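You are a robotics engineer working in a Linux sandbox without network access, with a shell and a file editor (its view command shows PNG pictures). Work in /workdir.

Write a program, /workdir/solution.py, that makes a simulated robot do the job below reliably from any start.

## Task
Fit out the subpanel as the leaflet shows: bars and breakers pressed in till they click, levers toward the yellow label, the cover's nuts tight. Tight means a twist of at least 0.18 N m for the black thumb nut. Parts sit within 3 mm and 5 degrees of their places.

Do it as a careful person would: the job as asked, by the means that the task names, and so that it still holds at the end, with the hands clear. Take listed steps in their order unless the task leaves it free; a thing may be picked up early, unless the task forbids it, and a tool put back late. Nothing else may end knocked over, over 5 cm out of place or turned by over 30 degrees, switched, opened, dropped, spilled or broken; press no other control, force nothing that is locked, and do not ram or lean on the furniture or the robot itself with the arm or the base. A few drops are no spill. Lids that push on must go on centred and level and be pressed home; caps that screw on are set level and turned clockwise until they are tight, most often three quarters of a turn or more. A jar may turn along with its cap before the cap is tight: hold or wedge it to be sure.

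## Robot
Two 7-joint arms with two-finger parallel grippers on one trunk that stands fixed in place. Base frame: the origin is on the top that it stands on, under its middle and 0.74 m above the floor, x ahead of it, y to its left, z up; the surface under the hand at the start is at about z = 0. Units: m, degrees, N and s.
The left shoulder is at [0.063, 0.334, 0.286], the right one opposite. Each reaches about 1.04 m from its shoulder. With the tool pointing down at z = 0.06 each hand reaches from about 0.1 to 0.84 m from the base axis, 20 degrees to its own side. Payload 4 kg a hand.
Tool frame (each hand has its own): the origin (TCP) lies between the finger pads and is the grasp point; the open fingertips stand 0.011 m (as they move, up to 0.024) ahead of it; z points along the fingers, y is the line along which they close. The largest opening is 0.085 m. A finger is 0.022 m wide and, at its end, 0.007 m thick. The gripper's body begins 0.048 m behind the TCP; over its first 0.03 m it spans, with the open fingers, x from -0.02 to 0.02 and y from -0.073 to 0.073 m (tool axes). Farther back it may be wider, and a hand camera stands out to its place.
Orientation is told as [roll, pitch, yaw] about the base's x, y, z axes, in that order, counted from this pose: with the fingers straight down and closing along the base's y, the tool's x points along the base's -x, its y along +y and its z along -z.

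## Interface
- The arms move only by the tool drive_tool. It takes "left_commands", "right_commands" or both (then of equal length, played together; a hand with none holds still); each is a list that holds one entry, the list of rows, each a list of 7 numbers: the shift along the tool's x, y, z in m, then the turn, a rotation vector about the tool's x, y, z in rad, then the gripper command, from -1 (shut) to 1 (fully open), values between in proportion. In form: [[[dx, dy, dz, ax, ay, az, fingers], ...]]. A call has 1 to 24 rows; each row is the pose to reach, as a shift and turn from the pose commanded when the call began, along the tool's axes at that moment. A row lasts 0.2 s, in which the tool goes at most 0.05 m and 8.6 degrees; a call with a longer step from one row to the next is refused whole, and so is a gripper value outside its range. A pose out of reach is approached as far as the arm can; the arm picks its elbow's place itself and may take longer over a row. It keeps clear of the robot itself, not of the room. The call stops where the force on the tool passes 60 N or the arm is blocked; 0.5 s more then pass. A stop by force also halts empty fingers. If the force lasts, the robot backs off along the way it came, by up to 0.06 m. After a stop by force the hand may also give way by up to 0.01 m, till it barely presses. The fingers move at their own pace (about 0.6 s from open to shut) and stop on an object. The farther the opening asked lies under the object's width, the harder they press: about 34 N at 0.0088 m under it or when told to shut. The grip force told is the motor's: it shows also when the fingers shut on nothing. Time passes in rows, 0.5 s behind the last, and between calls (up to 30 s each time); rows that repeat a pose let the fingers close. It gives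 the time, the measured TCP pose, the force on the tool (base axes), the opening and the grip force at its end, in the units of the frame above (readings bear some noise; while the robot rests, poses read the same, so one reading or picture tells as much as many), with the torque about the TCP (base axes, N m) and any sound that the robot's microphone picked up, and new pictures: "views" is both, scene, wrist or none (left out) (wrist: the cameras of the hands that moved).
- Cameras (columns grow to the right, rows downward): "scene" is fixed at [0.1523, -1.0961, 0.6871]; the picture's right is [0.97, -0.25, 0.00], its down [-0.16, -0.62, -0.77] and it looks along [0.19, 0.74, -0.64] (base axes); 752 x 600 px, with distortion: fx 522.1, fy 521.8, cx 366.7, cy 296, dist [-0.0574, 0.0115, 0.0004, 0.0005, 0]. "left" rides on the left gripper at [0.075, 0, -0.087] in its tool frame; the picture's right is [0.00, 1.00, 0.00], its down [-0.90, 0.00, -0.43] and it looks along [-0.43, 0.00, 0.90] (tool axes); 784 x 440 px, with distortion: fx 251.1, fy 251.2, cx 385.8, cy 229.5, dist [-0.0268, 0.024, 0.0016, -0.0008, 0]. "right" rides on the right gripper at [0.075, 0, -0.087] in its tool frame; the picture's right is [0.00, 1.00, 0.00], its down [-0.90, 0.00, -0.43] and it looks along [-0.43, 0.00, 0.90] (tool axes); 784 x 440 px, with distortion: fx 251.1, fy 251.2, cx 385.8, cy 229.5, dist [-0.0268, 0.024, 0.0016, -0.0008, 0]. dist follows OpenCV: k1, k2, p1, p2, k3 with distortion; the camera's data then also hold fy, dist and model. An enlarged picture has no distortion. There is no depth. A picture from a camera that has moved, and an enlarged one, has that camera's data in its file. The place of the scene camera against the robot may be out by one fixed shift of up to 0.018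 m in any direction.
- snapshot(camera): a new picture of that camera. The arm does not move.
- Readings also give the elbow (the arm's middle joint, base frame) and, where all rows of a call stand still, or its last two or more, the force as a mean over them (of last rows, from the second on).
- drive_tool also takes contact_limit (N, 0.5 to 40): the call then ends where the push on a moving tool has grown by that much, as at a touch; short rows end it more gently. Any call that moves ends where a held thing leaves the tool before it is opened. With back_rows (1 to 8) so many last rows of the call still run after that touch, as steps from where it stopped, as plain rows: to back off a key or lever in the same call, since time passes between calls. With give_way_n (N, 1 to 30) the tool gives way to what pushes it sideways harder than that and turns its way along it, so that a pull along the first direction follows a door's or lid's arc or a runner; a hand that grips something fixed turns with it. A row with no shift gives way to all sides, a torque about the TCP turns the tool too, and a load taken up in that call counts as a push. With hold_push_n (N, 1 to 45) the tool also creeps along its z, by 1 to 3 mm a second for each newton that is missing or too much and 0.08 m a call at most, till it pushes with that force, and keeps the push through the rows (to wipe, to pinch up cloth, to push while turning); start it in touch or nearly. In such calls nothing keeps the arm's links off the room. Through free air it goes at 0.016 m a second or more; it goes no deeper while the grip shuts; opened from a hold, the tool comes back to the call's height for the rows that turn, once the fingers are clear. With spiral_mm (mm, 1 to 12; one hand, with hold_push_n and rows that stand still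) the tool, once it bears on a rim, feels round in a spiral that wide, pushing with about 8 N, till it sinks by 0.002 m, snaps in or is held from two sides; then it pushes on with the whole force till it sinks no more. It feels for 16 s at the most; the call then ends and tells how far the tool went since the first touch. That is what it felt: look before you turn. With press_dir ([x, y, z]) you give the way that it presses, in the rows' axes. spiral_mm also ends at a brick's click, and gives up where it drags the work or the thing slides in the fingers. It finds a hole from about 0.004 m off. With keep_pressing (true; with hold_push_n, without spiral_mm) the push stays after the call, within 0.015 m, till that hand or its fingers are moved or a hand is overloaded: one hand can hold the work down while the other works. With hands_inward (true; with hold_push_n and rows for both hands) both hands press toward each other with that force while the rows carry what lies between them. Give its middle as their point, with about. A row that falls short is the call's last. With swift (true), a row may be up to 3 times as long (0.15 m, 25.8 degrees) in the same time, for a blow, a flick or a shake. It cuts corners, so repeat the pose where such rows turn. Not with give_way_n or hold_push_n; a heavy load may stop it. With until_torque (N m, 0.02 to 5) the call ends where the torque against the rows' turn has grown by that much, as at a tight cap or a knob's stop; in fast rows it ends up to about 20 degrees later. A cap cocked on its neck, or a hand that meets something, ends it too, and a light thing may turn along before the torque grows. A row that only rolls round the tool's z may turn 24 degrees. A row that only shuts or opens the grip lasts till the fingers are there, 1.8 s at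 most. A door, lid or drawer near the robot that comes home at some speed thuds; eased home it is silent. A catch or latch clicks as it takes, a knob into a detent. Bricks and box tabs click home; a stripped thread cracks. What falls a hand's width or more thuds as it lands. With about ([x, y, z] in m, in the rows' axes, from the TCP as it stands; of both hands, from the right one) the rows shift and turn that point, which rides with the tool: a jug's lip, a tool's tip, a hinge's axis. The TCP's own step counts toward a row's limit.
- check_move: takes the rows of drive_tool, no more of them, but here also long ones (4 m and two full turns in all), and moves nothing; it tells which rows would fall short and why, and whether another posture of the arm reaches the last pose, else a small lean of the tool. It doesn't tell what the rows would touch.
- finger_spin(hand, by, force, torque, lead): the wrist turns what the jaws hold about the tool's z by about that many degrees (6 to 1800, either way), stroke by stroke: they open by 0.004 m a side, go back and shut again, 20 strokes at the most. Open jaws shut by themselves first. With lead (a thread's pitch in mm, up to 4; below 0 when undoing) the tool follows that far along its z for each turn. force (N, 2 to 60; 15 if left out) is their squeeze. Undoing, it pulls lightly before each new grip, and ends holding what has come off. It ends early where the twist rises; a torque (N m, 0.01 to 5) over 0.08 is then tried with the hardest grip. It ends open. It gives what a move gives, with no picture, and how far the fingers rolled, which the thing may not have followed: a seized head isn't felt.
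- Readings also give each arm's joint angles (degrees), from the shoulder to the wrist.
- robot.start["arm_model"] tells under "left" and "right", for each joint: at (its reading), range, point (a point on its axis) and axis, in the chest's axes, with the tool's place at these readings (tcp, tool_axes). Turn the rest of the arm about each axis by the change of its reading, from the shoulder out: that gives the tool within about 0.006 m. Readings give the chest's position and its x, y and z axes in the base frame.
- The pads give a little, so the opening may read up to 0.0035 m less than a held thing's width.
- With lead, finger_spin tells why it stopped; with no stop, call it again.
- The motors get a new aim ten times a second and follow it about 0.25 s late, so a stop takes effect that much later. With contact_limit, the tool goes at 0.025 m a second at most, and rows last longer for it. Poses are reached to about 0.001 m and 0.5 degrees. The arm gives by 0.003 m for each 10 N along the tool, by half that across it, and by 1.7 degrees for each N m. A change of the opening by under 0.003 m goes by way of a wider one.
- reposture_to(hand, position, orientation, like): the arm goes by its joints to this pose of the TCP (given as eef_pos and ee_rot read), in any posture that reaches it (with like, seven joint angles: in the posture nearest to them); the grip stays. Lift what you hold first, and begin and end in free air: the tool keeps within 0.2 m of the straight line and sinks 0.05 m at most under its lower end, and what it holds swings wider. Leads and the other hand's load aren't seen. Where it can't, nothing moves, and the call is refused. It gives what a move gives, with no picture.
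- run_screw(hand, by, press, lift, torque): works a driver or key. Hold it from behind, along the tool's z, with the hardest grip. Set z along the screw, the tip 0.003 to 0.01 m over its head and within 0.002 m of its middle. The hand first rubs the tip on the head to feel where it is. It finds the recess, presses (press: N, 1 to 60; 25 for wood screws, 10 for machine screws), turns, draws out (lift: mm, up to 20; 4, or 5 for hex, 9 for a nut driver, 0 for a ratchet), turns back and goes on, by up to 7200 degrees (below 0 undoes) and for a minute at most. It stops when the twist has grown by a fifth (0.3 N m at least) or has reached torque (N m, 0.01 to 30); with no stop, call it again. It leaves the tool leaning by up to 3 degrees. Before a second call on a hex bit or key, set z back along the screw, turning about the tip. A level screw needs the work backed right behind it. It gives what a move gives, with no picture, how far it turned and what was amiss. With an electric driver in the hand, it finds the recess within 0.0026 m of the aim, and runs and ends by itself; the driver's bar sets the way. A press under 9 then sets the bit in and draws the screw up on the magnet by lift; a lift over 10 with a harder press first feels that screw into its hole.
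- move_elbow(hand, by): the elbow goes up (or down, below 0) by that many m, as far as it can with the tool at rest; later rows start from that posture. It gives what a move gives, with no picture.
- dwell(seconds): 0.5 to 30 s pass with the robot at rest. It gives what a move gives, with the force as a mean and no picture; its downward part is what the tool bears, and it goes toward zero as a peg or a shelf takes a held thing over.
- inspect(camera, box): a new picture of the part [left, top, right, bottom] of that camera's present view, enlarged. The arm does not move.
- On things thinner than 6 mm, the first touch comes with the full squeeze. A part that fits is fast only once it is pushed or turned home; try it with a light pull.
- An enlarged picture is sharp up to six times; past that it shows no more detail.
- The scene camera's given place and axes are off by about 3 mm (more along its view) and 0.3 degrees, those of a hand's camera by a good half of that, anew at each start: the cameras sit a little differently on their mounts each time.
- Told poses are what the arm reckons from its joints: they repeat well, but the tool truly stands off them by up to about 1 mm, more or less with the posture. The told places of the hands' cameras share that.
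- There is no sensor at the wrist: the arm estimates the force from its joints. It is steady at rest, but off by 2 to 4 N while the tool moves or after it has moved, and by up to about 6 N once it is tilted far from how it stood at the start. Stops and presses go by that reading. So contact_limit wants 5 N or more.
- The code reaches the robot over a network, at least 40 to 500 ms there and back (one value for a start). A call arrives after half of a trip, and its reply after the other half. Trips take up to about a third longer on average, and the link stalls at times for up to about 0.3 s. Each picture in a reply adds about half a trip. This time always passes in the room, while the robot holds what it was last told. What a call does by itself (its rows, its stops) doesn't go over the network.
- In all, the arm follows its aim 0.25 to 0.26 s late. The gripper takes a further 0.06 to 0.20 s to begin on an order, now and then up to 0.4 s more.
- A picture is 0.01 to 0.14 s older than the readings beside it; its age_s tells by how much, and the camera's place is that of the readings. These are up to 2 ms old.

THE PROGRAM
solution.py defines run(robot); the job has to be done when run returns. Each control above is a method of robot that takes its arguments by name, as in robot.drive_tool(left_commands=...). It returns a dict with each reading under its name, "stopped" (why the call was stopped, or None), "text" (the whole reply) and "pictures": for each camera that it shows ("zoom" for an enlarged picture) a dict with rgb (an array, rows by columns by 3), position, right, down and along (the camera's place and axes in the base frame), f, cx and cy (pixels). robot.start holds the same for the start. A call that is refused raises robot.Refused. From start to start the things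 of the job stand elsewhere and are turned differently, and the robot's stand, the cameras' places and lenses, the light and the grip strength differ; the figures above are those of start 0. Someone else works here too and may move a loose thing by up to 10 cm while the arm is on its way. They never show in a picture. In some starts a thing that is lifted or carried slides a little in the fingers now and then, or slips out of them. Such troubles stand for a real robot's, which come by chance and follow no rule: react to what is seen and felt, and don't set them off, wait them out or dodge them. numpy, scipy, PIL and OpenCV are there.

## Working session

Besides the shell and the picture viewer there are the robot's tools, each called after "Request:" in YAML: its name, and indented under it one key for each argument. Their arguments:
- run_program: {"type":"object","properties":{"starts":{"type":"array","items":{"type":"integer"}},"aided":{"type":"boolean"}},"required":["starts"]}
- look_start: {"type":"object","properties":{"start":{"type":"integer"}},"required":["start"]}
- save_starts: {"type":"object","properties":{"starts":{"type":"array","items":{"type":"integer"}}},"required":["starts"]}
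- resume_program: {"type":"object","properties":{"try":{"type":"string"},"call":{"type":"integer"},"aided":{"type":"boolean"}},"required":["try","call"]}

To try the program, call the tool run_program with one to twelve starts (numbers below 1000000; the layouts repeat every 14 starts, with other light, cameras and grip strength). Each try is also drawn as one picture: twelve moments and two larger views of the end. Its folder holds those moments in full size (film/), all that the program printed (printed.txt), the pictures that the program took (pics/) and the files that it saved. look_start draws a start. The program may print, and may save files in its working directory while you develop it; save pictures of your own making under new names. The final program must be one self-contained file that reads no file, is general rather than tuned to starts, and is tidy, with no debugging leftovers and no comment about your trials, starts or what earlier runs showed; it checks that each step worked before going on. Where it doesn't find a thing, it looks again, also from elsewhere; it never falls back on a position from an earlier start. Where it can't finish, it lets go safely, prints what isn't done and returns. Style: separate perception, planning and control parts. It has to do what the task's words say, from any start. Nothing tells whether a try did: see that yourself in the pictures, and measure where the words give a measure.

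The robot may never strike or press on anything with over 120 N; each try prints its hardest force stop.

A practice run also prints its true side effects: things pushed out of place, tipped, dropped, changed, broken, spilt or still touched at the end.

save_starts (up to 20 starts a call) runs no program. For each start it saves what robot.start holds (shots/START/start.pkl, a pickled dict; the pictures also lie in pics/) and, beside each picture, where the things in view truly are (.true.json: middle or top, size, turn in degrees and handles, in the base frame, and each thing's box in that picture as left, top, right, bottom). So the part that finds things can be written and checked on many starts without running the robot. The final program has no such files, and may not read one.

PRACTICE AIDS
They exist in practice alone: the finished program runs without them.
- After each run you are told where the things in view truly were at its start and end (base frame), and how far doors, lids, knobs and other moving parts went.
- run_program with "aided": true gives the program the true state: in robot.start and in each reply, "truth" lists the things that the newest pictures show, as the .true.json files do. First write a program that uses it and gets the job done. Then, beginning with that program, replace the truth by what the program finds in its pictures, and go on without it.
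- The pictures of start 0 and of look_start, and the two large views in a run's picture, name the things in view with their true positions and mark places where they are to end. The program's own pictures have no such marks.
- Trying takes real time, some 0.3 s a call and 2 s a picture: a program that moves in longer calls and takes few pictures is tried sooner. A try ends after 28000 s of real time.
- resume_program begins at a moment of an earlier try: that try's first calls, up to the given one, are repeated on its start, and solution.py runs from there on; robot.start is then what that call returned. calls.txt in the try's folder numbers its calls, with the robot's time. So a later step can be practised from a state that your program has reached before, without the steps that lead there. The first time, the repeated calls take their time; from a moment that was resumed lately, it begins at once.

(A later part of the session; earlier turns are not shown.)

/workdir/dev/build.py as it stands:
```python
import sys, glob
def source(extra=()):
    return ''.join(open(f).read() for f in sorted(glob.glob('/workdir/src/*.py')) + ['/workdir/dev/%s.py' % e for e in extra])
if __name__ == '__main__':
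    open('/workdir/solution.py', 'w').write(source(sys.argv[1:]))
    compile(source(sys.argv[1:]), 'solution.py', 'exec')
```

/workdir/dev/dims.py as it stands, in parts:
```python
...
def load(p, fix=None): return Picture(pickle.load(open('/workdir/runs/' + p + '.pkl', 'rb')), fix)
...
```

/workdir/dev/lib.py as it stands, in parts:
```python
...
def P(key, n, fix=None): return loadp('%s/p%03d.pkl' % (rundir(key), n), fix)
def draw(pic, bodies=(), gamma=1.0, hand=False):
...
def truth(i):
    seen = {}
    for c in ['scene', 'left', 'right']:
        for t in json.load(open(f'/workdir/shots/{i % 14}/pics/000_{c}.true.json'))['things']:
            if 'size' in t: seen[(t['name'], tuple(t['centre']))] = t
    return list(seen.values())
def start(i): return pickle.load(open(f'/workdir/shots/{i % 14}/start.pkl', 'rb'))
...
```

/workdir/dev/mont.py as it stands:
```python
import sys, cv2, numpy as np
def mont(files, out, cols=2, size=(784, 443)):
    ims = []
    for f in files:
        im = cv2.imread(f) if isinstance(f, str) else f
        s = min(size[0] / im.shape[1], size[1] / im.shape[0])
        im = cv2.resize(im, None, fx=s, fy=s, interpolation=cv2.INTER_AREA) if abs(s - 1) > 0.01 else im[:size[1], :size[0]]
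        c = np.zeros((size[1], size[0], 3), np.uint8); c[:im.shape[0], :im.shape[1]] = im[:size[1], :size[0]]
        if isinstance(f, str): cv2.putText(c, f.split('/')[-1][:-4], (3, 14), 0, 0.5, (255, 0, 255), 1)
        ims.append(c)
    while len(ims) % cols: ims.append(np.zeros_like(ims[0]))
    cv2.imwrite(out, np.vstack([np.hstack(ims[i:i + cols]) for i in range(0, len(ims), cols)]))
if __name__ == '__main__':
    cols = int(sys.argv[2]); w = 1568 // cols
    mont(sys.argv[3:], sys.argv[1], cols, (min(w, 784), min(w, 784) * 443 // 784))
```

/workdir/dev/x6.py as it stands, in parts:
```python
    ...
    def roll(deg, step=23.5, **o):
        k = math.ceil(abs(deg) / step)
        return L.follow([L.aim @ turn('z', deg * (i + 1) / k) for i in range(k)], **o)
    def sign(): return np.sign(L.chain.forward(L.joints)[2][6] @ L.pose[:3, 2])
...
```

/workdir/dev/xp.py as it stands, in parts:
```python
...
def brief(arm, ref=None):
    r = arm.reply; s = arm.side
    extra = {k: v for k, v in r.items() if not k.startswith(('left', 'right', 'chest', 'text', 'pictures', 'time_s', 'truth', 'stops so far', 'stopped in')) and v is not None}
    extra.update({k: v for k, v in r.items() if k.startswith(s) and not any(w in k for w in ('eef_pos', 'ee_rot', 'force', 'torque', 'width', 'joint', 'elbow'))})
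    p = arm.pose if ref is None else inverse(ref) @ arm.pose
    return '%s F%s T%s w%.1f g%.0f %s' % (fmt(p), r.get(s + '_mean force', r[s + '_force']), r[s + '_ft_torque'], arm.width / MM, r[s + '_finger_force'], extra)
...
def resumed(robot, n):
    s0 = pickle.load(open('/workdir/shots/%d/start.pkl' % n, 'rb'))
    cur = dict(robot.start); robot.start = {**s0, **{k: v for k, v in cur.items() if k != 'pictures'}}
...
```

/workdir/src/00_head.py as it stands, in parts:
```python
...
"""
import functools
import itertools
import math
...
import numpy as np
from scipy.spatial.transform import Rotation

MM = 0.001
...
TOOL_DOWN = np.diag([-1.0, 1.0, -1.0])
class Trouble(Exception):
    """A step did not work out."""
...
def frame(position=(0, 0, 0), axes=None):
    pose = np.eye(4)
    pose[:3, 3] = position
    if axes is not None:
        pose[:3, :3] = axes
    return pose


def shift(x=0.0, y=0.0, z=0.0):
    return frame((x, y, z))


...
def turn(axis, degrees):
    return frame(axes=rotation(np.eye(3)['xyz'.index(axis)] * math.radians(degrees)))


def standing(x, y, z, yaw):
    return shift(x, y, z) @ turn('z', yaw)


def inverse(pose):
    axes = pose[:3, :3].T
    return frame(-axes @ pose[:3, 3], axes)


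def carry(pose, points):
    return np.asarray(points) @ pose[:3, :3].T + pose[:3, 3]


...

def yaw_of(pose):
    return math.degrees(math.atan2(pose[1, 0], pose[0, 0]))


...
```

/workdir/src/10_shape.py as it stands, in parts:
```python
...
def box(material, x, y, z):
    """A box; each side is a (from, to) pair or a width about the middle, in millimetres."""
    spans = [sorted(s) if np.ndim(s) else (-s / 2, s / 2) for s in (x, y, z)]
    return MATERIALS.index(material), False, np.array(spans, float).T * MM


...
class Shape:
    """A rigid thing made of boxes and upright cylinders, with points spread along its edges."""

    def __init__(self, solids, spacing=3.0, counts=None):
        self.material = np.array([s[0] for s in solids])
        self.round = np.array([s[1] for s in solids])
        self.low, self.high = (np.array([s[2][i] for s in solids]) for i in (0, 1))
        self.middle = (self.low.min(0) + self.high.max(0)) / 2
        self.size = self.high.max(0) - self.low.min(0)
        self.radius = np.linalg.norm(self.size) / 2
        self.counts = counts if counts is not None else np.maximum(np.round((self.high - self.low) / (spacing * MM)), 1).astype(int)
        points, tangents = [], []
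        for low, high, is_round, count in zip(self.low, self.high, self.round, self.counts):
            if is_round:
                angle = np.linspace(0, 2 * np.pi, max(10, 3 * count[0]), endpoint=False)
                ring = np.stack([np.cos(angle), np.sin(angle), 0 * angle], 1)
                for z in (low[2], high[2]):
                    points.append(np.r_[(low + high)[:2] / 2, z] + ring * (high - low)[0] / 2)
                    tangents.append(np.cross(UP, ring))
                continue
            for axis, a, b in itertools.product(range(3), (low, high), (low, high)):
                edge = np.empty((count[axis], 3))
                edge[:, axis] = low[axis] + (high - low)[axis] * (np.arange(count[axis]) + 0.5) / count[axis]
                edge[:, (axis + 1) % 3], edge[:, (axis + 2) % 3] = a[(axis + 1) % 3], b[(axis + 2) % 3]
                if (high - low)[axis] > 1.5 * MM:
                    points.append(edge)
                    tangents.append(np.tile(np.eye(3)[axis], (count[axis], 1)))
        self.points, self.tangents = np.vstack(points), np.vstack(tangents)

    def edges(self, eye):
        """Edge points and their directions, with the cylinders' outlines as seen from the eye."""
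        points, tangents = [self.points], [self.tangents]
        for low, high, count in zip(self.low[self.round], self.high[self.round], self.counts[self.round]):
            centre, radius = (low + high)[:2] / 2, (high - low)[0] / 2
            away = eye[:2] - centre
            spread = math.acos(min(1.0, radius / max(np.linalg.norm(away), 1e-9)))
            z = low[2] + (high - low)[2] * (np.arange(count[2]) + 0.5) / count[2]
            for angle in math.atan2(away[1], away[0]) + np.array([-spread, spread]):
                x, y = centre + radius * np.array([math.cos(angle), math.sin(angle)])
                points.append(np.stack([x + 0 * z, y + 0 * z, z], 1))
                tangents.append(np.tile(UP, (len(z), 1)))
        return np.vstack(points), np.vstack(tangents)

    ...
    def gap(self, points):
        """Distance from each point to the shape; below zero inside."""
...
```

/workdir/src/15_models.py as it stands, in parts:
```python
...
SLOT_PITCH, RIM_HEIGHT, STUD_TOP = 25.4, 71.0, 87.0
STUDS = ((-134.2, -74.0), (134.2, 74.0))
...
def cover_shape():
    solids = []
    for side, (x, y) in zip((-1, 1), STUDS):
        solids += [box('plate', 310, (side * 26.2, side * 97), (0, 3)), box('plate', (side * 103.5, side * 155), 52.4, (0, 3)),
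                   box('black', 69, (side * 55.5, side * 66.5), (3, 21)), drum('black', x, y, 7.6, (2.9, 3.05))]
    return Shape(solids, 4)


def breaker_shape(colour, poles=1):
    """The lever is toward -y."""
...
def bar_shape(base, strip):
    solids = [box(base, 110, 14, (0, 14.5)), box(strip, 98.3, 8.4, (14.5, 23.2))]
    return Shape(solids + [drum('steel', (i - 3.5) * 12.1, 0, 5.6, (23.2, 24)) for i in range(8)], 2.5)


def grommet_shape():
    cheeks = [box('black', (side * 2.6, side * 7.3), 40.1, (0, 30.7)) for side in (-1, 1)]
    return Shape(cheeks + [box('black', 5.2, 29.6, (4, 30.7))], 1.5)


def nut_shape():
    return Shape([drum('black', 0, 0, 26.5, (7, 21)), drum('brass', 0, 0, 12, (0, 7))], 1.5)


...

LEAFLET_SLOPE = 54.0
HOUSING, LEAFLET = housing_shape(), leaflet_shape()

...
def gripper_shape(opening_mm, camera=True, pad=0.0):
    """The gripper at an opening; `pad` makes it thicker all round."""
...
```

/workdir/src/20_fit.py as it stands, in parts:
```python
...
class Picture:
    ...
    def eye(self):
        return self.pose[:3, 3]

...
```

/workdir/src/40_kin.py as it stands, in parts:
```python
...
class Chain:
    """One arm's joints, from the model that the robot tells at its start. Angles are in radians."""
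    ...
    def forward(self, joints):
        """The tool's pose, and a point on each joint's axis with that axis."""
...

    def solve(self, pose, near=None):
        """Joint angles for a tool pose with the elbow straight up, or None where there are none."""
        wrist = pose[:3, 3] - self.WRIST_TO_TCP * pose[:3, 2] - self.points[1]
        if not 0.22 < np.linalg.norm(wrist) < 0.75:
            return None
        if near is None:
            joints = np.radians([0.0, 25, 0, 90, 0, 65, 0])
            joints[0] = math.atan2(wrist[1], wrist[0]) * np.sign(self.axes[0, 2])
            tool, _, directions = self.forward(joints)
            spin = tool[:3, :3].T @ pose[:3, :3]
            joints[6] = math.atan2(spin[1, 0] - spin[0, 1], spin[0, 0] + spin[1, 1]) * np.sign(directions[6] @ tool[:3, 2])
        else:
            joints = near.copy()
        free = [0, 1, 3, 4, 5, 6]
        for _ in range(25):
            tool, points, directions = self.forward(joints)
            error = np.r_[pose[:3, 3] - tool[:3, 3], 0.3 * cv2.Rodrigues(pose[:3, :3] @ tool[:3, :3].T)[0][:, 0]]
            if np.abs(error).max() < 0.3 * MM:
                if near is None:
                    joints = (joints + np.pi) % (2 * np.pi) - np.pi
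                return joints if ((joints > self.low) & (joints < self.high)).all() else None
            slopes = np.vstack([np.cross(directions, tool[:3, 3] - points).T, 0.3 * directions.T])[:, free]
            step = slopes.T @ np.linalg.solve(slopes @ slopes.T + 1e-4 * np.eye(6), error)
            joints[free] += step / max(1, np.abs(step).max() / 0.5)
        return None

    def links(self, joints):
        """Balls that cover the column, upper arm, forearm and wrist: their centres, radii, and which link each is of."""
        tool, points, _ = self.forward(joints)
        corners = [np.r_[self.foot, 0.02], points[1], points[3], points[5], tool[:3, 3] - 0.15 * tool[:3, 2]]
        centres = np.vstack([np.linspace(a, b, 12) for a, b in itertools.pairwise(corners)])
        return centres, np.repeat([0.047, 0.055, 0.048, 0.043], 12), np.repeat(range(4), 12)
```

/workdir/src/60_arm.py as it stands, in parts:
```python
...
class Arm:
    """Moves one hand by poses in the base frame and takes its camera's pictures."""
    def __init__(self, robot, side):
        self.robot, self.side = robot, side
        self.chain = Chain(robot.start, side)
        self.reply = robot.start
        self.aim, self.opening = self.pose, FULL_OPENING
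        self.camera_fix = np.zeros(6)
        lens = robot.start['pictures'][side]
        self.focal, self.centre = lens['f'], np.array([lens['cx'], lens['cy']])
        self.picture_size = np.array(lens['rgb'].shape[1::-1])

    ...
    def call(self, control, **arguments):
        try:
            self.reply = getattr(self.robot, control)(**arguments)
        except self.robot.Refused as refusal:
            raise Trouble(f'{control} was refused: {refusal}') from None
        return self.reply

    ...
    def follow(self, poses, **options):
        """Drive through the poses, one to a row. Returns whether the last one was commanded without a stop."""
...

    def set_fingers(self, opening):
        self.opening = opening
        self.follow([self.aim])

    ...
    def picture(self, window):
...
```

```bash
cd /workdir && head -9 runs/012_start3/printed.txt | cut -c1-220; tail -52 runs/012_start3/calls.txt | tr '\n' ';'
```

```text
[-0.6 1.3 -5.2 | 0.10 0.00 -0.00] F[-1.1, -1.5, 2.2] T[0.13, -0.31, -0.11] w25.7 g28 {'stopped': "st
sign 1.0
0 [0.5 1.1 -5.0 | -0.03 0.04 -27.00] F[0.04, 0.8, -0.6] T[0.04, -0.22, 0.06] w26.5 g28 {} 
    [-0.3 0.1 -4.4 | 0.12 0.10 -86.90] F[-1.4, -2.7, 0.5] T[0.52, -0.01, 0.02] w26.5 g28 {} turned 234 289.2 None None
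1 [-0.1 0.5 -4.9 | -0.15 -0.17 33.80] F[-0.29, 0.03, -0.11] T[-0.1, -0.21, -0.01] w26.7 g28  
    [1.1 1.0 -3.8 | 0.17 -0.07 -26.00] F[-4.7, -0.2, 0.4] T[0.28, -0.12, 0.04] w26.7 g28 {} turned 185 300.6 None None
2 [-0.7 1.1 -4.1 | -0.05 0.03 34.30] F[0.91, 0.17, -0.12] T[-0.19, -0.12, -0.04] w26.5 g28 { 
    [0.5 1.0 -3.2 | -0.23 -0.07 -26.10] F[-0.7, 0.4, 0.8] T[0.16, -0.28, 0.13] w25.9 g28 {} turned 189 315.3 None None
3 [-0.1 1.0 -2.4 | 0.05 -0.07 34.10] F[0.03, -1.29, 0.47] T[0.13, 0.0, 0.07] w26.7 g28 {} 
186 277.0 s drive_tool;187 278.1 s drive_tool;188 278.2 s inspect;189 280.9 s drive_tool;190 282.1 s drive_tool;191 283.0 s drive_tool;192 284.2 s drive_tool;193 289.2 s drive_tool;194 290.2 s drive_tool;195 293.8 s drive_tool;196 294.6 s drive_tool;197 295.6 s drive_tool;198 300.6 s drive_tool;199 302.0 s drive_tool;200 306.4 s drive_tool;201 307.2 s drive_tool;202 308.2 s drive_tool;203 315.3 s drive_tool;204 317.0 s drive_tool;205 321.4 s drive_tool;206 322.2 s drive_tool;207 323.4 s drive_tool;208 327.8 s drive_tool;209 329.3 s drive_tool;210 334.5 s drive_tool;211 336.1 s drive_tool;212 337.0 s drive_tool;213 344.6 s drive_tool;214 347.0 s drive_tool;215 351.4 s drive_tool;216 352.1 s drive_tool;217 353.1 s drive_tool;218 358.3 s drive_tool;219 360.3 s drive_tool;220 364.8 s drive_tool;221 365.6 s drive_tool;222 366.8 s drive_tool;223 372.0 s drive_tool;224 374.3 s drive_tool;225 378.7 s drive_tool;226 379.5 s drive_tool;227 380.7 s drive_tool;228 382.6 s drive_tool;229 384.0 s drive_tool;230 385.4 s drive_tool;231 386.8 s drive_tool;232 388.2 s drive_tool;233 389.6 s drive_tool;234 391.0 s drive_tool;235 391.1 s inspect;236 392.2 s drive_tool;237 404.0 s finger_spin;
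```

```bash
cd /workdir && cat > dev/x7.py <<'EOF'

def run(robot):
    resumed(robot, 3)
    L = Arm(robot, 'left'); L.opening = 0.0389
    T = L.pose
    n = nut_shape()
    def nut():
        r = robot.inspect(camera='left', box=[326, 190, 458, 264])
        print('   ', [t for t in r.get('truth', {}).get('left', r.get('truth', [])) if 'nut' in str(t)] if isinstance(r.get('truth'), dict) else [t for t in r.get('truth', []) if 'nut' in str(t)] )
        return r
    r = nut(); print(str(r.get('truth'))[:600])
    for tq in (0.3, 0.4, 0.6, 1.0, 2.0):
        L.call('finger_spin', hand='left', by=60, force=25, torque=tq, lead=1.0)
        print(tq, brief(L, T), L.reply['time_s'])
        nut()
    print(_t)
EOF
python3 dev/build.py rec xp x7
```

```text
(no output)
```

Request:
resume_program:
  try: "012_start3"
  call: 237
  aided: true

```text
start 3: the program ran to its end; ended at 450 s after 11 calls; force stops 0; side effects: none; picture: runs/013_start3/film.png
truly, at the start (base frame, m): subpanel housing middle [0.346, 0.22, 0.044], turned -91.0 degrees; cable grommet middle [0.043, 0.603, 0.015], turned -112.0 degrees; cable grommet middle [0.126, 0.213, 0.015], turned 173.0 degrees; subpanel cover middle [0.287, -0.211, 0.015], turned 2.0 degrees; green double breaker middle [0.33, 0.478, 0.037], turned -90.0 degrees; red breaker middle [0.239, 0.47, 0.037], turned 37.0 degrees; yellow breaker middle [0.425, 0.514, 0.037], turned -90.0 degrees; blue breaker middle [0.096, 0.521, 0.033], turned 68.0 degrees; red breaker middle [0.4, 0.749, 0.033], turned 8.0 degrees; blue breaker middle [0.333, 0.555, 0.037], turned 176.0 degrees; yellow breaker middle [0.328, 0.735, 0.033], turned 75.0 degrees; white neutral bar middle [0.189, -0.015,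 0.012], turned 160.0 degrees; green ground bar middle [0.206, 0.703, 0.012], turned 143.0 degrees; black thumb nut middle [0.189, 0.609, 0.015], turned 88.0 degrees; black thumb nut middle [0.153, 0.413, 0.011], turned 159.0 degrees; subpanel leaflet middle [0.59, 0.168, 0.133], turned -89.0 degrees
truly, at the end (base frame, m): subpanel housing middle [0.345, 0.22, 0.044], turned -91.0 degrees; cable grommet middle [0.348, 0.373, 0.056], turned 90.0 degrees; cable grommet middle [0.126, 0.213, 0.015], turned 173.0 degrees; subpanel cover middle [0.345, 0.22, 0.083], turned 89.0 degrees; green double breaker middle [0.346, 0.296, 0.063], turned -91.0 degrees; red breaker middle [0.346, 0.258, 0.063], turned -91.0 degrees; yellow breaker middle [0.43, 0.512, 0.037], turned -90.0 degrees; blue breaker middle [0.096, 0.521, 0.033], turned 68.0 degrees; red breaker middle [0.4, 0.749, 0.033], turned 8.0 degrees; blue breaker middle [0.338, 0.554, 0.037], turned 176.0 degrees; yellow breaker middle [0.328, 0.735, 0.033], turned 75.0 degrees; green ground bar middle [0.206, 0.703, 0.012], turned 143.0 degrees; black thumb nut middle [0.418, 0.085, 0.085], turned 43.0 degrees; black thumb nut middle [0.153, 0.413, 0.011], turned 159.0 degrees; subpanel leaflet middle [0.59, 0.168, 0.133], turned -89.0 degrees; brown cover tray middle [0.287, -0.211, 0.007], turned -88.0 degrees
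e': 'subpanel cover', 'centre': [0.345, 0.22, 0.083], 'size': [0.31, 0.194, 0.021], 'yaw': 89.0, 'tilt': 0, 'foot_top_z': [0.072, 0.093]}, {'name': 'green double br
0.3 [-0.0 -0.1 0.2 | -0.21 0.02 3.00] F[-1.24, -0.94, -0.08] T[0.15, -0.26, 0.02] w38.9 g0 {'stopped': 'the twist at the wrist rose to the torque asked for', 'fingers rolled': 1.0, 'strokes': 2} 416.0
    [{'name': 'black thumb nut', 'centre': [0.418, 0.085, 0.085], 'size': [0.027, 0.026, 0.021], 'yaw': 56.0, 'tilt': 0, 'foot_top_z': [0.075, 0.096]}, {'name': 'black thumb nut', 'centre': [0.153, 0.413, 0.011], 'size': [0.027, 0.026, 0.021], 'yaw': 159.0, 'tilt': 0, 'foot_top_z': [0.0, 0.021]}]
0.4 [-0.1 -0.2 0.4 | -0.24 0.12 16.60] F[-0.16, -1.4, 0.67] T[0.39, -0.11, -0.06] w39.2 g0 {'stopped': 'the twist at the wrist rose to the torque asked for', 'fingers rolled': 8.0, 'strokes': 2} 428.4
    [{'name': 'black thumb nut', 'centre': [0.418, 0.085, 0.085], 'size': [0.027, 0.026, 0.021], 'yaw': 45.0, 'tilt': 0, 'foot_top_z': [0.075, 0.096]}, {'name': 'black thumb nut', 'centre': [0.153, 0.413, 0.011], 'size': [0.027, 0.026, 0.021], 'yaw': 159.0, 'tilt': 0, 'foot_top_z': [0.0, 0.021]}]
0.6 [0.6 -0.7 0.6 | -0.09 0.34 76.70] F[-1.12, -1.14, 0.52] T[0.2, -0.23, 0.14] w39.7 g0 {'fingers rolled': 60.0, 'strokes': 1} 435.9
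    [{'name': 'black thumb nut', 'centre': [0.418, 0.085, 0.085], 'size': [0.027, 0.026, 0.021], 'yaw': 44.0, 'tilt': 0, 'foot_top_z': [0.075, 0.096]}, {'name': 'black thumb nut', 'centre': [0.153, 0.413, 0.011], 'size': [0.027, 0.026, 0.021], 'yaw': 159.0, 'tilt': 0, 'foot_top_z': [0.0, 0.021]}]
1.0 [0.2 -0.7 0.4 | 0.05 -0.08 136.30] F[-1.74, -1.16, 0.55] T[0.17, -0.34, 0.06] w40.0 g0 {'fingers rolled': 60.0, 'strokes': 1} 442.8
    [{'name': 'black thumb nut', 'centre': [0.418, 0.085, 0.085], 'size': [0.027, 0.026, 0.021], 'yaw': 44.0, 'tilt': 0, 'foot_top_z': [0.075, 0.096]}, {'name': 'black thumb nut', 'centre': [0.153, 0.413, 0.011], 'size': [0.027, 0.026, 0.021], 'yaw': 159.0, 'tilt': 0, 'foot_top_z': [0.0, 0.021]}]
2.0 [0.5 -0.5 0.3 | 0.34 -0.22 -163.50] F[-0.44, -0.73, 0.35] T[0.02, -0.1, -0.03] w40.8 g0 {'fingers rolled': 60.0, 'strokes': 1} 449.4
    [{'name': 'black thumb nut', 'centre': [0.418, 0.085, 0.085], 'size': [0.027, 0.026, 0.021], 'yaw': 43.0, 'tilt': 0, 'foot_top_z': [0.075, 0.096]}, {'name': 'black thumb nut', 'centre': [0.153, 0.413, 0.011], 'size': [0.027, 0.026, 0.021], 'yaw': 159.0, 'tilt': 0, 'foot_top_z': [0.0, 0.021]}]
{'call': 67.93850612640381, 'n': 5}
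```

```bash
cd /workdir && cat > /tmp/v.py <<'EOF'
import sys; sys.path.insert(0, '/workdir/dev')
from lib import *
import pprint
s = start(9)
print(s['arm_model']['left']['range'])
for i in range(14):
    s = start(i)
    print(i, s['left_eef_pos'], s['left_ee_rot'], s['right_eef_pos'], s['right_ee_rot'], np.round(s['left_joint angles']), np.round(s['right_joint angles']), np.round(s['pictures']['scene']['position'], 2))
print({t['name']: t['size'] for i in range(14) for t in truth(i)})
ims = [draw(P('006_start16', n)) for n in range(1, 7)]
cv2.imwrite('/tmp/a.png', np.vstack([np.hstack(ims[i:i+2]) for i in (0, 2, 4)]))
EOF
rm -f /tmp/a.png; python3 /tmp/v.py
```

```text
[[-175.0, 175.0], [-126.0, 126.0], [-175.0, 175.0], [2.0, 145.0], [-175.0, 175.0], [-117.0, 117.0], [-175.0, 175.0]]
0 [0.4594, 0.0101, 0.3604] [0.0, 0.0, 0.0] [0.4033, -0.4799, 0.3266] [0.1, 0.0, 0.0] [ 39.  28.   1.  60.  -1.  92. 142.] [  15.   11.   48.   94.   -8.   79. -146.] [ 0.15 -1.1   0.69]
1 [0.3922, 0.4892, 0.355] [0.0, -0.1, -0.1] [0.3711, 0.0617, 0.3154] [0.0, 0.0, -0.1] [  -2.    8.   28.   90.   -4.   83. -150.] [ 52.  27.   0.  70.  -0.  83. 129.] [-0.26  0.78  1.25]
2 [0.2088, 0.7815, 0.2935] [0.1, 0.0, -0.1] [0.3755, 0.0143, 0.3024] [0.0, 0.0, -0.1] [-53.  25.  30.  80. -12.  78. -97.] [ 50.  22.   4.  79.  -1.  78. 134.] [-0.06  0.96  0.78]
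3 [0.0647, 0.8013, 0.2894] [0.0, 0.0, 0.1] [0.37, 0.0687, 0.3304] [0.1, 0.0, 0.0] [-81.  23.  13.  81.  -5.  77. -86.] [ 52.  27.   0.  67.  -0.  86. 128.] [-0.24  0.83  0.88]
4 [0.4582, -0.0366, 0.3604] [0.0, 0.0, 0.0] [0.4256, -0.5396, 0.2827] [0.0, 0.0, 0.0] [ 50.  33.  17.  52. -10.  96. 143.] [  -4.   18.   35.   92.  -11.   73. -139.] [-0.26 -0.9   1.24]
5 [0.4557, 0.5533, 0.2559] [-0.2, 0.0, 0.0] [0.3762, 0.0096, 0.2952] [0.0, 0.0, -0.1] [ -12.   23.   26.   89.  -11.   71. -140.] [ 47.  22.   0.  81.   0.  77. 133.] [-0.12  0.8   0.91]
6 [0.5086, 0.5303, 0.2824] [0.0, 0.0, 0.0] [0.3749, 0.0279, 0.2965] [0.0, -0.1, 0.1] [   1.   30.   43.   78.  -20.   80. -139.] [ 49.  24.   0.  78.  -0.  78. 132.] [0.12 0.86 0.94]
7 [0.2101, 0.7814, 0.2898] [0.0, 0.0, 0.0] [0.3712, 0.0631, 0.3436] [0.1, 0.0, -0.1] [ -61.   24.   17.   80.   -7.   77. -102.] [ 52.  26.   1.  65.  -1.  88. 129.] [-0.14  1.11  0.48]
8 [0.3654, 0.5095, 0.3551] [0.0, 0.0, 0.0] [0.3767, 0.0061, 0.3028] [0.1, 0.1, -0.2] [  -3.    6.   31.   92.   -3.   83. -146.] [ 46.  22.   0.  80.  -0.  78. 133.] [-0.07  0.75  0.91]
9 [0.4066, 0.5051, 0.328] [0.0, 0.0, 0.0] [0.3709, 0.0641, 0.2902] [0.0, 0.1, -0.1] [  14.   14.   52.   92.  -11.   80. -140.] [ 52.  27.   1.  74.  -0.  79. 129.] [-0.02  0.9   0.86]
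10 [0.3754, 0.0264, 0.2804] [0.0, 0.0, 0.0] [0.4657, -0.4095, 0.328] [0.0, -0.1, 0.0] [ 42.  19.  -3.  88.   1.  73. 135.] [  37.   24.   72.   88.  -23.   85. -144.] [ 0.03 -0.02  1.12]
11 [0.207, 0.7814, 0.2808] [0.1, 0.0, -0.1] [0.4509, 0.0895, 0.3094] [0.1, 0.0, 0.0] [-54.  25.  27.  82. -11.  76. -98.] [ 47.  38.   0.  52.  -0.  90. 133.] [-0.56  1.71  0.6 ]
12 [0.422, 0.6227, 0.3387] [0.0, 0.0, 0.0] [0.3723, 0.0569, 0.2902] [0.1, 0.0, -0.1] [ -28.   21.   17.   75.   -6.   85. -136.] [ 52.  27.   2.  75.  -1.  79. 130.] [-0.03  1.    0.73]
13 [0.3533, 0.5179, 0.3433] [0.0, 0.0, 0.0] [0.3752, 0.0284, 0.3285] [0.0, 0.0, -0.1] [  -9.    5.   27.   95.   -2.   80. -144.] [ 50.  23.   2.  73.  -1.  84. 132.] [-0.03  0.79  0.87]
{'subpanel housing': [0.34, 0.224, 0.087], 'cable grommet': [0.015, 0.04, 0.03], 'subpanel cover': [0.31, 0.194, 0.021], 'green double breaker': [0.05, 0.075, 0.065], 'red breaker': [0.025, 0.075, 0.065], 'yellow breaker': [0.025, 0.075, 0.065], 'blue breaker': [0.025, 0.075, 0.065], 'white neutral bar': [0.11, 0.014, 0.024], 'green ground bar': [0.11, 0.014, 0.024], 'black thumb nut': [0.027, 0.026, 0.021], 'brown cover tray': [0.24, 0.32, 0.013], 'cream breaker tray': [0.24, 0.32, 0.013], 'subpanel leaflet': [0.42, 0.193, 0.265]}
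```

View /tmp/a.png

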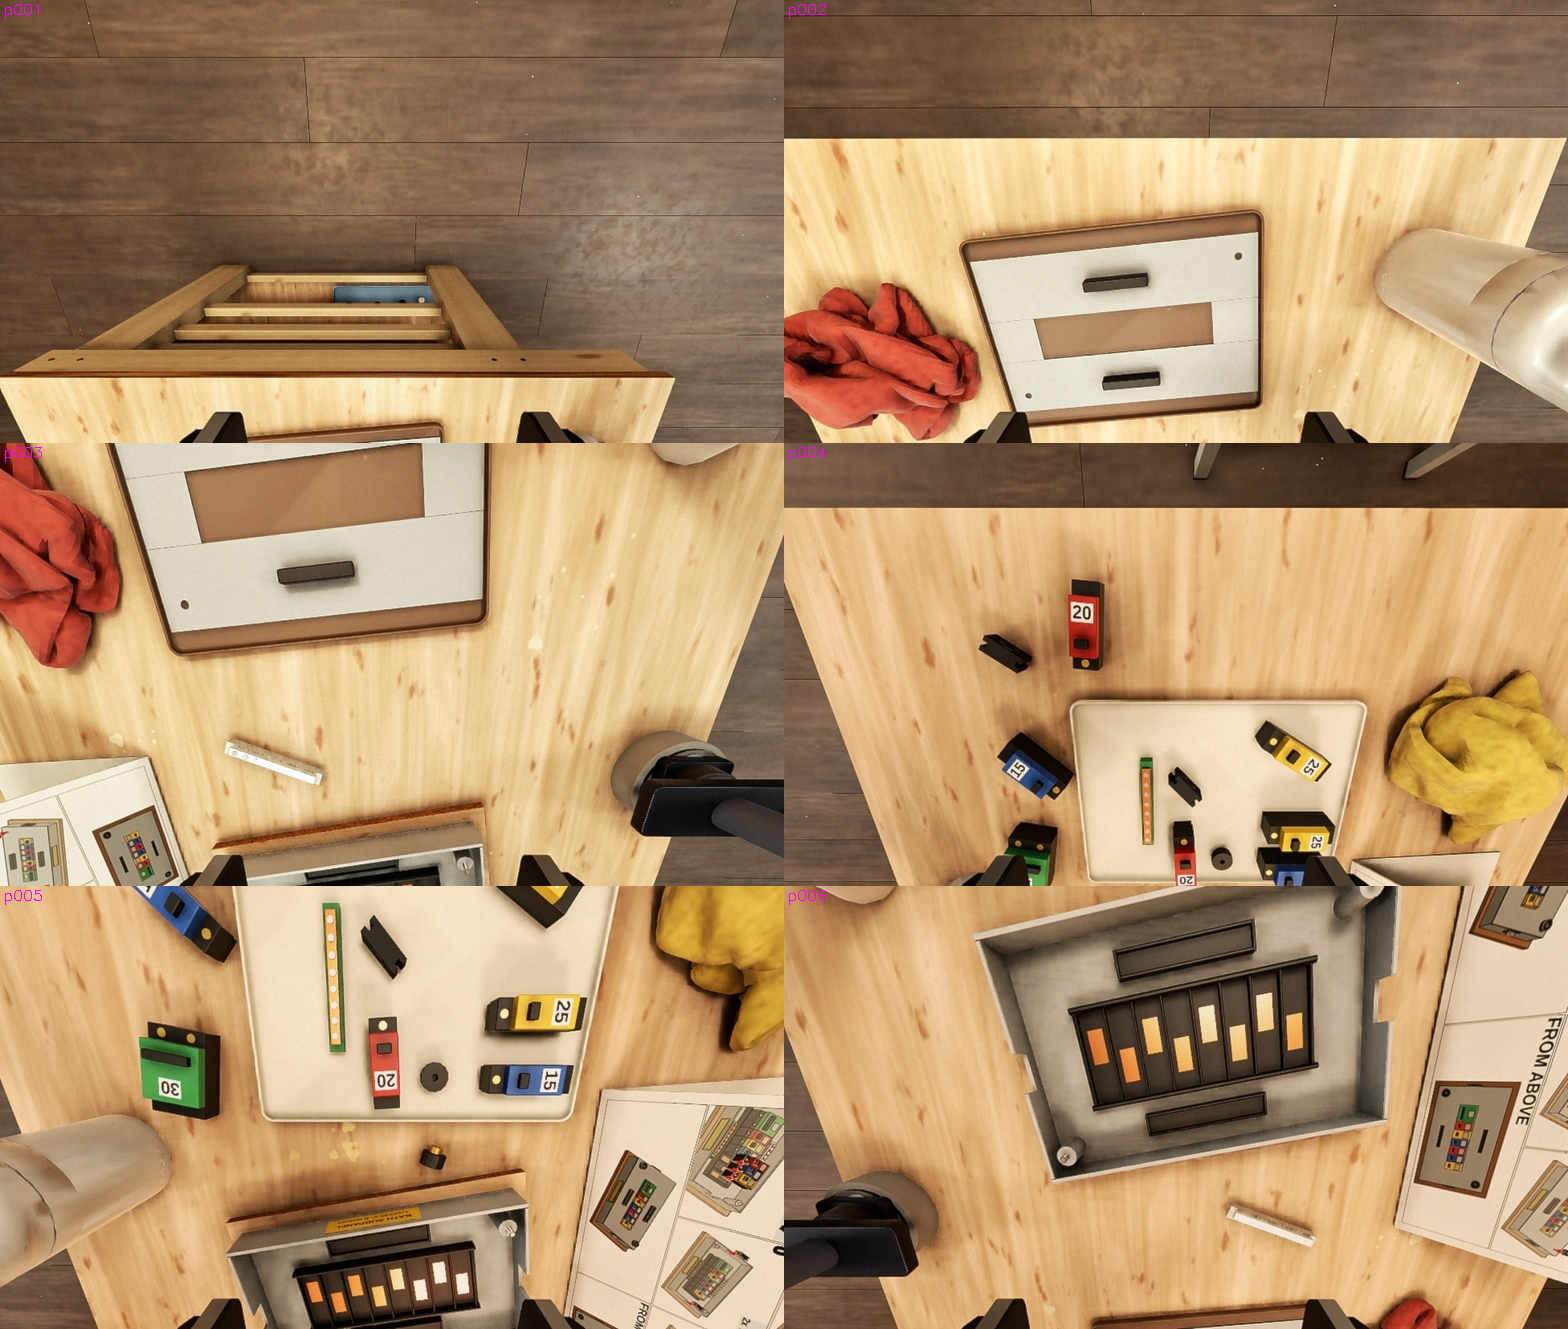

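```bash
cd /workdir && python3 - <<'EOF'
s = open('src/00_head.py').read()
s = s.replace("import functools\n", "import collections\nimport functools\n")
s = s.replace('''def yaw_of(pose):''', '''def pointing_down(x, y, z, yaw):
    return standing(x, y, z, yaw) @ frame(axes=TOOL_DOWN)


def yaw_of(pose):''')
open('src/00_head.py', 'w').write(s)

s = open('src/10_shape.py').read()
s = s.replace('''    def __init__(self, solids, spacing=3.0, counts=None):
''', '''    def __init__(self, solids, spacing=3.0):
        self.solids, self.spacing = solids, spacing
''')
s = s.replace('''        self.counts = counts if counts is not None else np.maximum(np.round((self.high - self.low) / (spacing * MM)), 1).astype(int)
''', '''        self.corners = self.middle + self.size * np.array(list(itertools.product((-0.5, 0.5), repeat=3)))
        self.counts = np.maximum(np.round((self.high - self.low) / (spacing * MM)), 1).astype(int)
''')
s = s.replace('''    def edges(self, eye):''', '''    def joined(self, other, offset):
        """This shape with another one fixed to it."""
        return Shape(self.solids + [(*solid[:2], solid[2] + offset) for solid in other.solids], self.spacing)

    def edges(self, eye):''')
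open('src/10_shape.py', 'w').write(s)
EOF
cat > src/17_kinds.py <<'EOF'


# A grip closes along the thing's y turned by `yaw`, on faces `width` apart; the fingertips pass `centre` by `bite`.
Grip = collections.namedtuple('Grip', 'centre yaw width bite')


class Kind:
    """What is known of a sort of part beforehand. Lengths are given in millimetres.

    `grips` serve for fitting it and `spare_grips` for moving it about, `tumbles` are the turns from upright in which
    it can lie, `mark` is the colour that gives it away, `lead_in` is how far over its seat it begins to engage.
    """

    def __init__(self, name, shape, mark, grips, spare_grips=(), tumbles=(), turns=(0, 180), clicks=False, lead_in=8):
        self.name, self.shape, self.mark, self.turns = name, shape, mark, turns
        self.clicks, self.lead_in = clicks, lead_in * MM
        self.grips, self.spare_grips = ([Grip(np.array(c) * MM, yaw, w * MM, b * MM) for c, yaw, w, b in group]
                                        for group in (grips, spare_grips))
        self.rests = []
        for pose in [np.eye(4), *(turn(axis, degrees) for axis, degrees in tumbles)]:
            middle = carry(pose, shape.middle)
            self.rests.append(shift(-middle[0], -middle[1], -carry(pose, shape.points)[:, 2].min()) @ pose)


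def breaker_kind(colour, poles=1):
    across = 24.5 + (poles - 1) * SLOT_PITCH
    return Kind(f'{colour} breaker', breaker_shape(colour, poles), colour, [((0, 0, 48), 0, 49.8, 7)],
                [((0, 0, 48), 90, across, 10), ((0, 0, 22), 90, across, 8), ((0, 0, 22), 0, 75, 8)],
                [('y', 90), ('y', -90), ('x', 90), ('x', -90)], turns=(0,), clicks=True, lead_in=9)


def bar_kind(colour, strip):
    return Kind(f'{colour} bar', bar_shape(colour, strip), colour, [((0, 0, 19), 0, 8.4, 3.8)], [((0, 0, 9), 0, 14, 4)],
                [('x', 90), ('x', -90)], clicks=True, lead_in=5)


RED, YELLOW, BLUE, DOUBLE = breaker_kind('red'), breaker_kind('yellow'), breaker_kind('blue'), breaker_kind('green', 2)
GROUND_BAR, NEUTRAL_BAR = bar_kind('green', 'copper'), bar_kind('white', 'steel')
GROMMET = Kind('grommet', grommet_shape(), 'black', [((0, 0, 22), 90, 15, 6.5)], [((0, 0, 17), 0, 40, 6)],
               [('y', 90), ('x', 90), ('x', 180)], lead_in=31)
NUT = Kind('thumb nut', nut_shape(), 'black', [((0, 0, 14), yaw, 26, 3) for yaw in range(0, 180, 15)], (),
           [('y', 51), ('y', 90), ('y', 180)], turns=range(0, 360, 30), lead_in=7)
COVER = Kind('cover', cover_shape(), 'white', [((0, y, 12), 0, 11, 6) for y in (-61, 61)], lead_in=24)

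# The leaflet's steps: each part with its seat in the housing's frame (millimetres).
ROW = (RED, YELLOW, BLUE, RED, BLUE, YELLOW)
STEPS = [(GROUND_BAR, (0, -66.1, 32)), (NEUTRAL_BAR, (0, 66.1, 32)), (DOUBLE, (-3 * SLOT_PITCH, 0, 30)),
         *((kind, ((i - 1.5) * SLOT_PITCH, 0, 30)) for i, kind in enumerate(ROW)),
         (GROMMET, (-153.1, 0, 41.3)), (GROMMET, (153.1, 0, 41.3)), (COVER, (0, 0, 71.8)),
         *((NUT, (x, y, 75)) for x, y in STUDS)]


class Thing:
    """Something on the table, where it was last seen."""

    def __init__(self, shape, pose, kind=None, score=0.0):
        self.shape, self.pose, self.kind, self.score = shape, pose, kind, score

    @property
    def middle(self):
        return carry(self.pose, self.shape.middle)

    @property
    def corners(self):
        return carry(self.pose, self.shape.corners)


class Table:
    """All that has been seen. Until the leaflet is found, a slope across the whole table stands in for it."""

    def __init__(self):
        self.housing, self.parts, self.free_spots = None, [], np.empty((0, 3))
        self.leaflet = Thing(Shape([box('white', 2000, (0, 328), (-2, 0))], 50), leaflet_pose(0.48, 0, -90))

    def things(self, without=()):
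        return [t for t in (self.housing, self.leaflet, *self.parts) if t is not None and t not in without]

    def bodies(self, without=()):
        return [(t.shape, t.pose) for t in self.things(without)]
EOF
python3 - <<'EOF'
s = open('/workdir/src/15_models.py').read()
s = s.replace('''LEAFLET_SLOPE = 54.0
HOUSING''', '''def leaflet_pose(x, y, yaw):
    return standing(x, y, 0, yaw) @ turn('x', 54)


HOUSING''')
open('/workdir/src/15_models.py', 'w').write(s)
s = open('/workdir/src/60_arm.py').read()
s = s.replace('''    def set_fingers(self, opening):''', '''    def reposture(self, joints):
        pose = self.chain.forward(joints)[0]
        angles = Rotation.from_matrix(pose[:3, :3] @ TOOL_DOWN).as_euler('xyz', degrees=True)
        self.call('reposture_to', hand=self.side, position=pose[:3, 3].tolist(), orientation=angles.tolist(),
                  like=np.degrees(joints).tolist())
        self.aim = self.pose if self.stopped else pose
        return not self.stopped

    def set_fingers(self, opening):''')
open('/workdir/src/60_arm.py', 'w').write(s)
EOF
cat > src/45_plan.py <<'EOF'


# ======================================================================================================================
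# Planning: room, routes and grips
# ======================================================================================================================

TRAVEL_HEIGHT = 0.13
POLE = (np.linspace((0, 0, 0.03), (0, 0, 0.75), 13), np.full(13, 0.065))


def ball_gap(points, centres, radii):
    """Each point's distance from the nearest ball."""
    return (cdist(points, centres) - radii).min(1)


def hand_points(tool, opening, load=None):
    """Points on the gripper, and on the load (a shape and its pose in the tool's frame)."""
    points = gripper_shape(round(opening / MM)).points
    return carry(tool, points if load is None else np.vstack([points, carry(load[1], load[0].points)]))


def raised(tool, opening, load=None):
    """The pose straight above at which the hand and its load pass over everything."""
    return shift(z=max(0.0, TRAVEL_HEIGHT - hand_points(tool, opening, load)[:, 2].min())) @ tool


class Planner:
    """Finds postures, routes and grips that keep clear of the things and of the robot itself."""

    def __init__(self, table, arms):
        self.table, self.arms = table, arms
        self.parking = {arm: arm.chain.solve(pointing_down(0.17, arm.outward * 0.67, 0.30, -60 * arm.outward)) for arm in arms}

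    def other(self, arm):
        return self.arms[1 - self.arms.index(arm)]

    def gaps(self, points, without=()):
        """Each point's distance from the table and the things, as far as it is under 6 cm."""
        gaps = np.minimum(points[:, 2], 0.06)
        for shape, pose in self.table.bodies(without):
            local = carry(inverse(pose), points)
            near = (np.abs(local - shape.middle) < shape.size / 2 + 0.06).all(1)
            if near.any():
                gaps[near] = np.minimum(gaps[near], shape.gap(local[near]))
        return gaps

    def arm_is_clear(self, arm, joints, points, other_joints, without=()):
        """Whether the links, and the given points of the hand, keep off the robot; and the links off the things."""
        centres, radii, link = arm.chain.links(joints)
        other = self.other(arm).chain
        hand = carry(other.forward(other_joints)[0], [(0, 0, -0.02), (0, 0, -0.09), (0.06, 0, -0.12)])
        balls = [np.concatenate(v) for v in zip(other.links(other_joints), (hand, np.full(3, 0.075)), POLE)]
        moving = link > 0
        return (ball_gap(points[::3], *balls).min() > 0.015
                and ball_gap(points[::3], centres[link < 2], radii[link < 2]).min() > 0.01
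                and (ball_gap(centres[moving], *balls) - radii[moving]).min() > 0.015
                and (self.gaps(centres[moving], without) - radii[moving]).min() > 0.004)

    def is_free(self, arm, joints, opening, load=None, other_joints=None, without=()):
        """Whether the arm may pass through this posture on its travels."""
        points = hand_points(arm.chain.forward(joints)[0], opening, load)
        other_joints = self.other(arm).joints if other_joints is None else other_joints
        return (points[:, 2].min() > TRAVEL_HEIGHT - 0.02 and self.gaps(points[::3], without).min() > 0.012
                and self.arm_is_clear(arm, joints, points, other_joints, without))

    def route(self, arm, goal, load=None):
        """Postures that lead from the present one to the goal, each within a short swing of the one before."""
        def drawn_in(swing, roll, height):
            joints = arm.chain.solve(pointing_down(*arm.chain.foot + (0.33, 0), height, 0) @ turn('z', 180))
            return np.r_[swing[0] + swing[2], joints[1:6], roll[6]]

        def legs_are_free(postures):
            return all(self.is_free(arm, a + share * (b - a), arm.width, load) for a, b in itertools.pairwise(postures)
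                       for share in np.linspace(0, 1, 2 + int(np.abs(b - a).max() / 0.08))[1:])

        start = arm.joints
        ways = [[]]
        for height in (0.25, 0.36):
            first, last = drawn_in(start, start, height), drawn_in(goal, goal, height)
            ways += [[(first + last) / 2], [first], [last], [first, last],
                     [first, drawn_in(start, goal, height), last], [first, drawn_in(goal, start, height), last]]
        for way in sorted(ways, key=lambda w: travel([start, *w, goal])):
            if legs_are_free([start, *way, goal]):
                return [p for a, b in itertools.pairwise([start, *way, goal])
                        for p in np.linspace(a, b, 2 + int(abs(b[0] + b[2] - a[0] - a[2]) / math.radians(70)))[1:]]
        raise Trouble(f'the {arm.side} arm has no free way')


def travel(postures):
    """About how many seconds the arm needs to pass through the postures."""
    return sum(0.8 + math.degrees(np.abs(b - a).max()) / 20 for a, b in itertools.pairwise(postures))
EOF
sed -i 's/^from scipy.spatial.transform import Rotation/from scipy.spatial.distance import cdist\nfrom scipy.spatial.transform import Rotation/' src/00_head.py
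python3 - <<'EOF'
s = open('/workdir/src/60_arm.py').read()
s = s.replace("        self.chain = Chain(robot.start, side)\n", "        self.chain, self.outward = Chain(robot.start, side), 1 if side == 'left' else -1\n")
open('/workdir/src/60_arm.py', 'w').write(s)
EOF
cat > /tmp/t.py <<'EOF'
import sys; sys.path.insert(0, '/workdir/dev')
from lib import *
class R: pass
for i in range(14):
    r = R(); r.start = start(i)
    arms = [Arm(r, 'left'), Arm(r, 'right')]
    pl = Planner(Table(), arms)
    t0 = time.time()
    out = []
    for a in sorted(arms, key=lambda a: abs(a.pose[1, 3])):
        q = a.chain.solve(pointing_down(0.32, a.outward * 0.62, 0.34, -90 * a.outward))
        w = pl.route(a, q); out.append((a.side, len(w), round(travel([a.joints, *w]), 1)))
        a.reply = dict(a.reply); a.reply[a.side + '_joint angles'] = np.degrees(q)
    print(i, out, round(time.time() - t0, 2))
for a in arms:
    print(np.degrees(pl.parking[a]).round(), np.degrees(a.chain.solve(pointing_down(*a.chain.foot + (0.33, 0), 0.25, 180))).round())
    for x, y in [(0.32, 0.695), (0.34, 0.43), (0.32, 0.165)]:
        print(np.degrees(a.chain.solve(pointing_down(x, a.outward * (y - 0.075), 0.34, -90 * a.outward))).round())
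EOF
python3 /tmp/t.py
```

```text
0 [('left', 2, 10.8), ('right', 2, 6.8)] 0.05
1 [('right', 2, 10.1), ('left', 2, 7.0)] 0.05
2 [('right', 2, 10.4), ('left', 1, 3.6)] 0.04
3 [('right', 2, 10.1), ('left', 1, 3.0)] 0.04
4 [('left', 2, 10.8), ('right', 2, 6.5)] 0.05
5 [('right', 2, 10.3), ('left', 1, 5.7)] 0.05
6 [('right', 2, 10.3), ('left', 2, 6.5)] 0.05
7 [('right', 2, 10.1), ('left', 1, 3.8)] 0.04
8 [('right', 2, 10.4), ('left', 2, 6.8)] 0.05
9 [('right', 2, 10.1), ('left', 2, 6.5)] 0.05
10 [('left', 2, 10.5), ('right', 3, 7.5)] 0.05
11 [('right', 2, 10.3), ('left', 1, 3.6)] 0.04
12 [('right', 2, 10.2), ('left', 1, 5.5)] 0.05
13 [('right', 2, 10.3), ('left', 1, 5.9)] 0.05
[-72.   8.   0.  99.   0.  73. -48.] [ -0.   7.   0. 110.   0.  63.   0.]
[-48.  11.   0.  88.   0.  81. -42.]
[ -5.  -4.   0. 104.  -0.  80. -85.]
[  42.    6.    0.   94.    0.   80. -132.]
[-72.   8.   0.  99.  -0.  73. -48.] [ -0.   7.   0. 110.  -0.  63.   0.]
[-48.  11.   0.  88.  -0.  81. -42.]
[ -5.  -4.   0. 104.  -0.  80. -85.]
[  42.    6.    0.   94.   -0.   80. -132.]
```

```bash
cd /workdir && python3 - <<'EOF'
s = open('src/45_plan.py').read()
s = s.replace("return np.r_[swing[0] + swing[2], joints[1:6], roll[6]]", "return np.r_[arm.chain.swing(swing), joints[1:6], roll[6]]")
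s = s.replace("int(abs(b[0] + b[2] - a[0] - a[2]) / math.radians(70))", "int(abs(arm.chain.swing(b) - arm.chain.swing(a)) / 1.2)")
open('src/45_plan.py', 'w').write(s)
s = open('src/40_kin.py').read()
s = s.replace('''    def solve(self, pose, near=None):''', '''    def swing(self, joints):
        """The first joint's angle that points the arm at where its wrist is in this posture."""
        x, y = self.forward(joints)[1][5, :2] - self.foot
        return math.atan2(y, x) * np.sign(self.axes[0, 2])

    def solve(self, pose, near=None):''')
open('src/40_kin.py', 'w').write(s)
EOF
cat > dev/x_survey.py <<'EOF'

def run(robot):
    t0 = time.time()
    arms = [Arm(robot, 'left'), Arm(robot, 'right')]
    pl = Planner(Table(), arms)
    def go(a, T):
        q = a.chain.solve(T) if T.shape == (4, 4) else T
        for s in pl.route(a, q):
            a.reposture(s)
            for b in arms: b.reply = a.reply
        if np.abs(a.joints - q).max() > 0.1: print(np.degrees(q).round(), np.degrees(a.joints).round())
    arms2 = sorted(arms, key=lambda a: abs(a.pose[1, 3]))
    for a in arms2:
        go(a, pointing_down(0.32, a.outward * 0.60, 0.34, -90 * a.outward))
    for a in arms2[::-1]:
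        for x, y in [(0.32, 0.60), (0.34, 0.35), (0.32, 0.09)]:
            go(a, pointing_down(x, a.outward * y, 0.34, -90 * a.outward))
            a.follow([a.aim])
            a.picture([392 - 255, 0, 392 + 255, 286])
        if a is arms2[1]: go(a, pl.parking[a])
    a = arms2[0]
    go(a, standing(0.36, a.outward * 0.05, 0.33, 0) @ turn('y', -30) @ pointing_down(0, 0, 0, 0))
    a.picture([392 - 300, 0, 392 + 300, 336])
    print(_t, time.time() - t0)
EOF
python3 - <<'EOF'
import sys; sys.path.insert(0, '/workdir/dev')
from lib import *
for side, o in (('left', 1), ('right', -1)):
    c = Chain(start(0), side)
    print(np.degrees(c.solve(standing(0.36, o * 0.05, 0.33, 0) @ turn('y', -30) @ pointing_down(0, 0, 0, 0))).round())
print([[t['centre'][:2] for t in truth(i) if 'leaflet' in t['name']] for i in range(14)])
EOF
python3 dev/build.py rec x_survey
```

```text
[ 62.   3.   0. 107.  31.  59. 104.]
[ 62.   3.   0. 107.  31.  59. 104.]
[[], [], [[0.674, 0.197]], [[0.59, 0.168]], [], [], [], [[0.659, 0.124]], [], [], [], [[0.673, 0.124]], [], [[0.649, 0.04]]]
```

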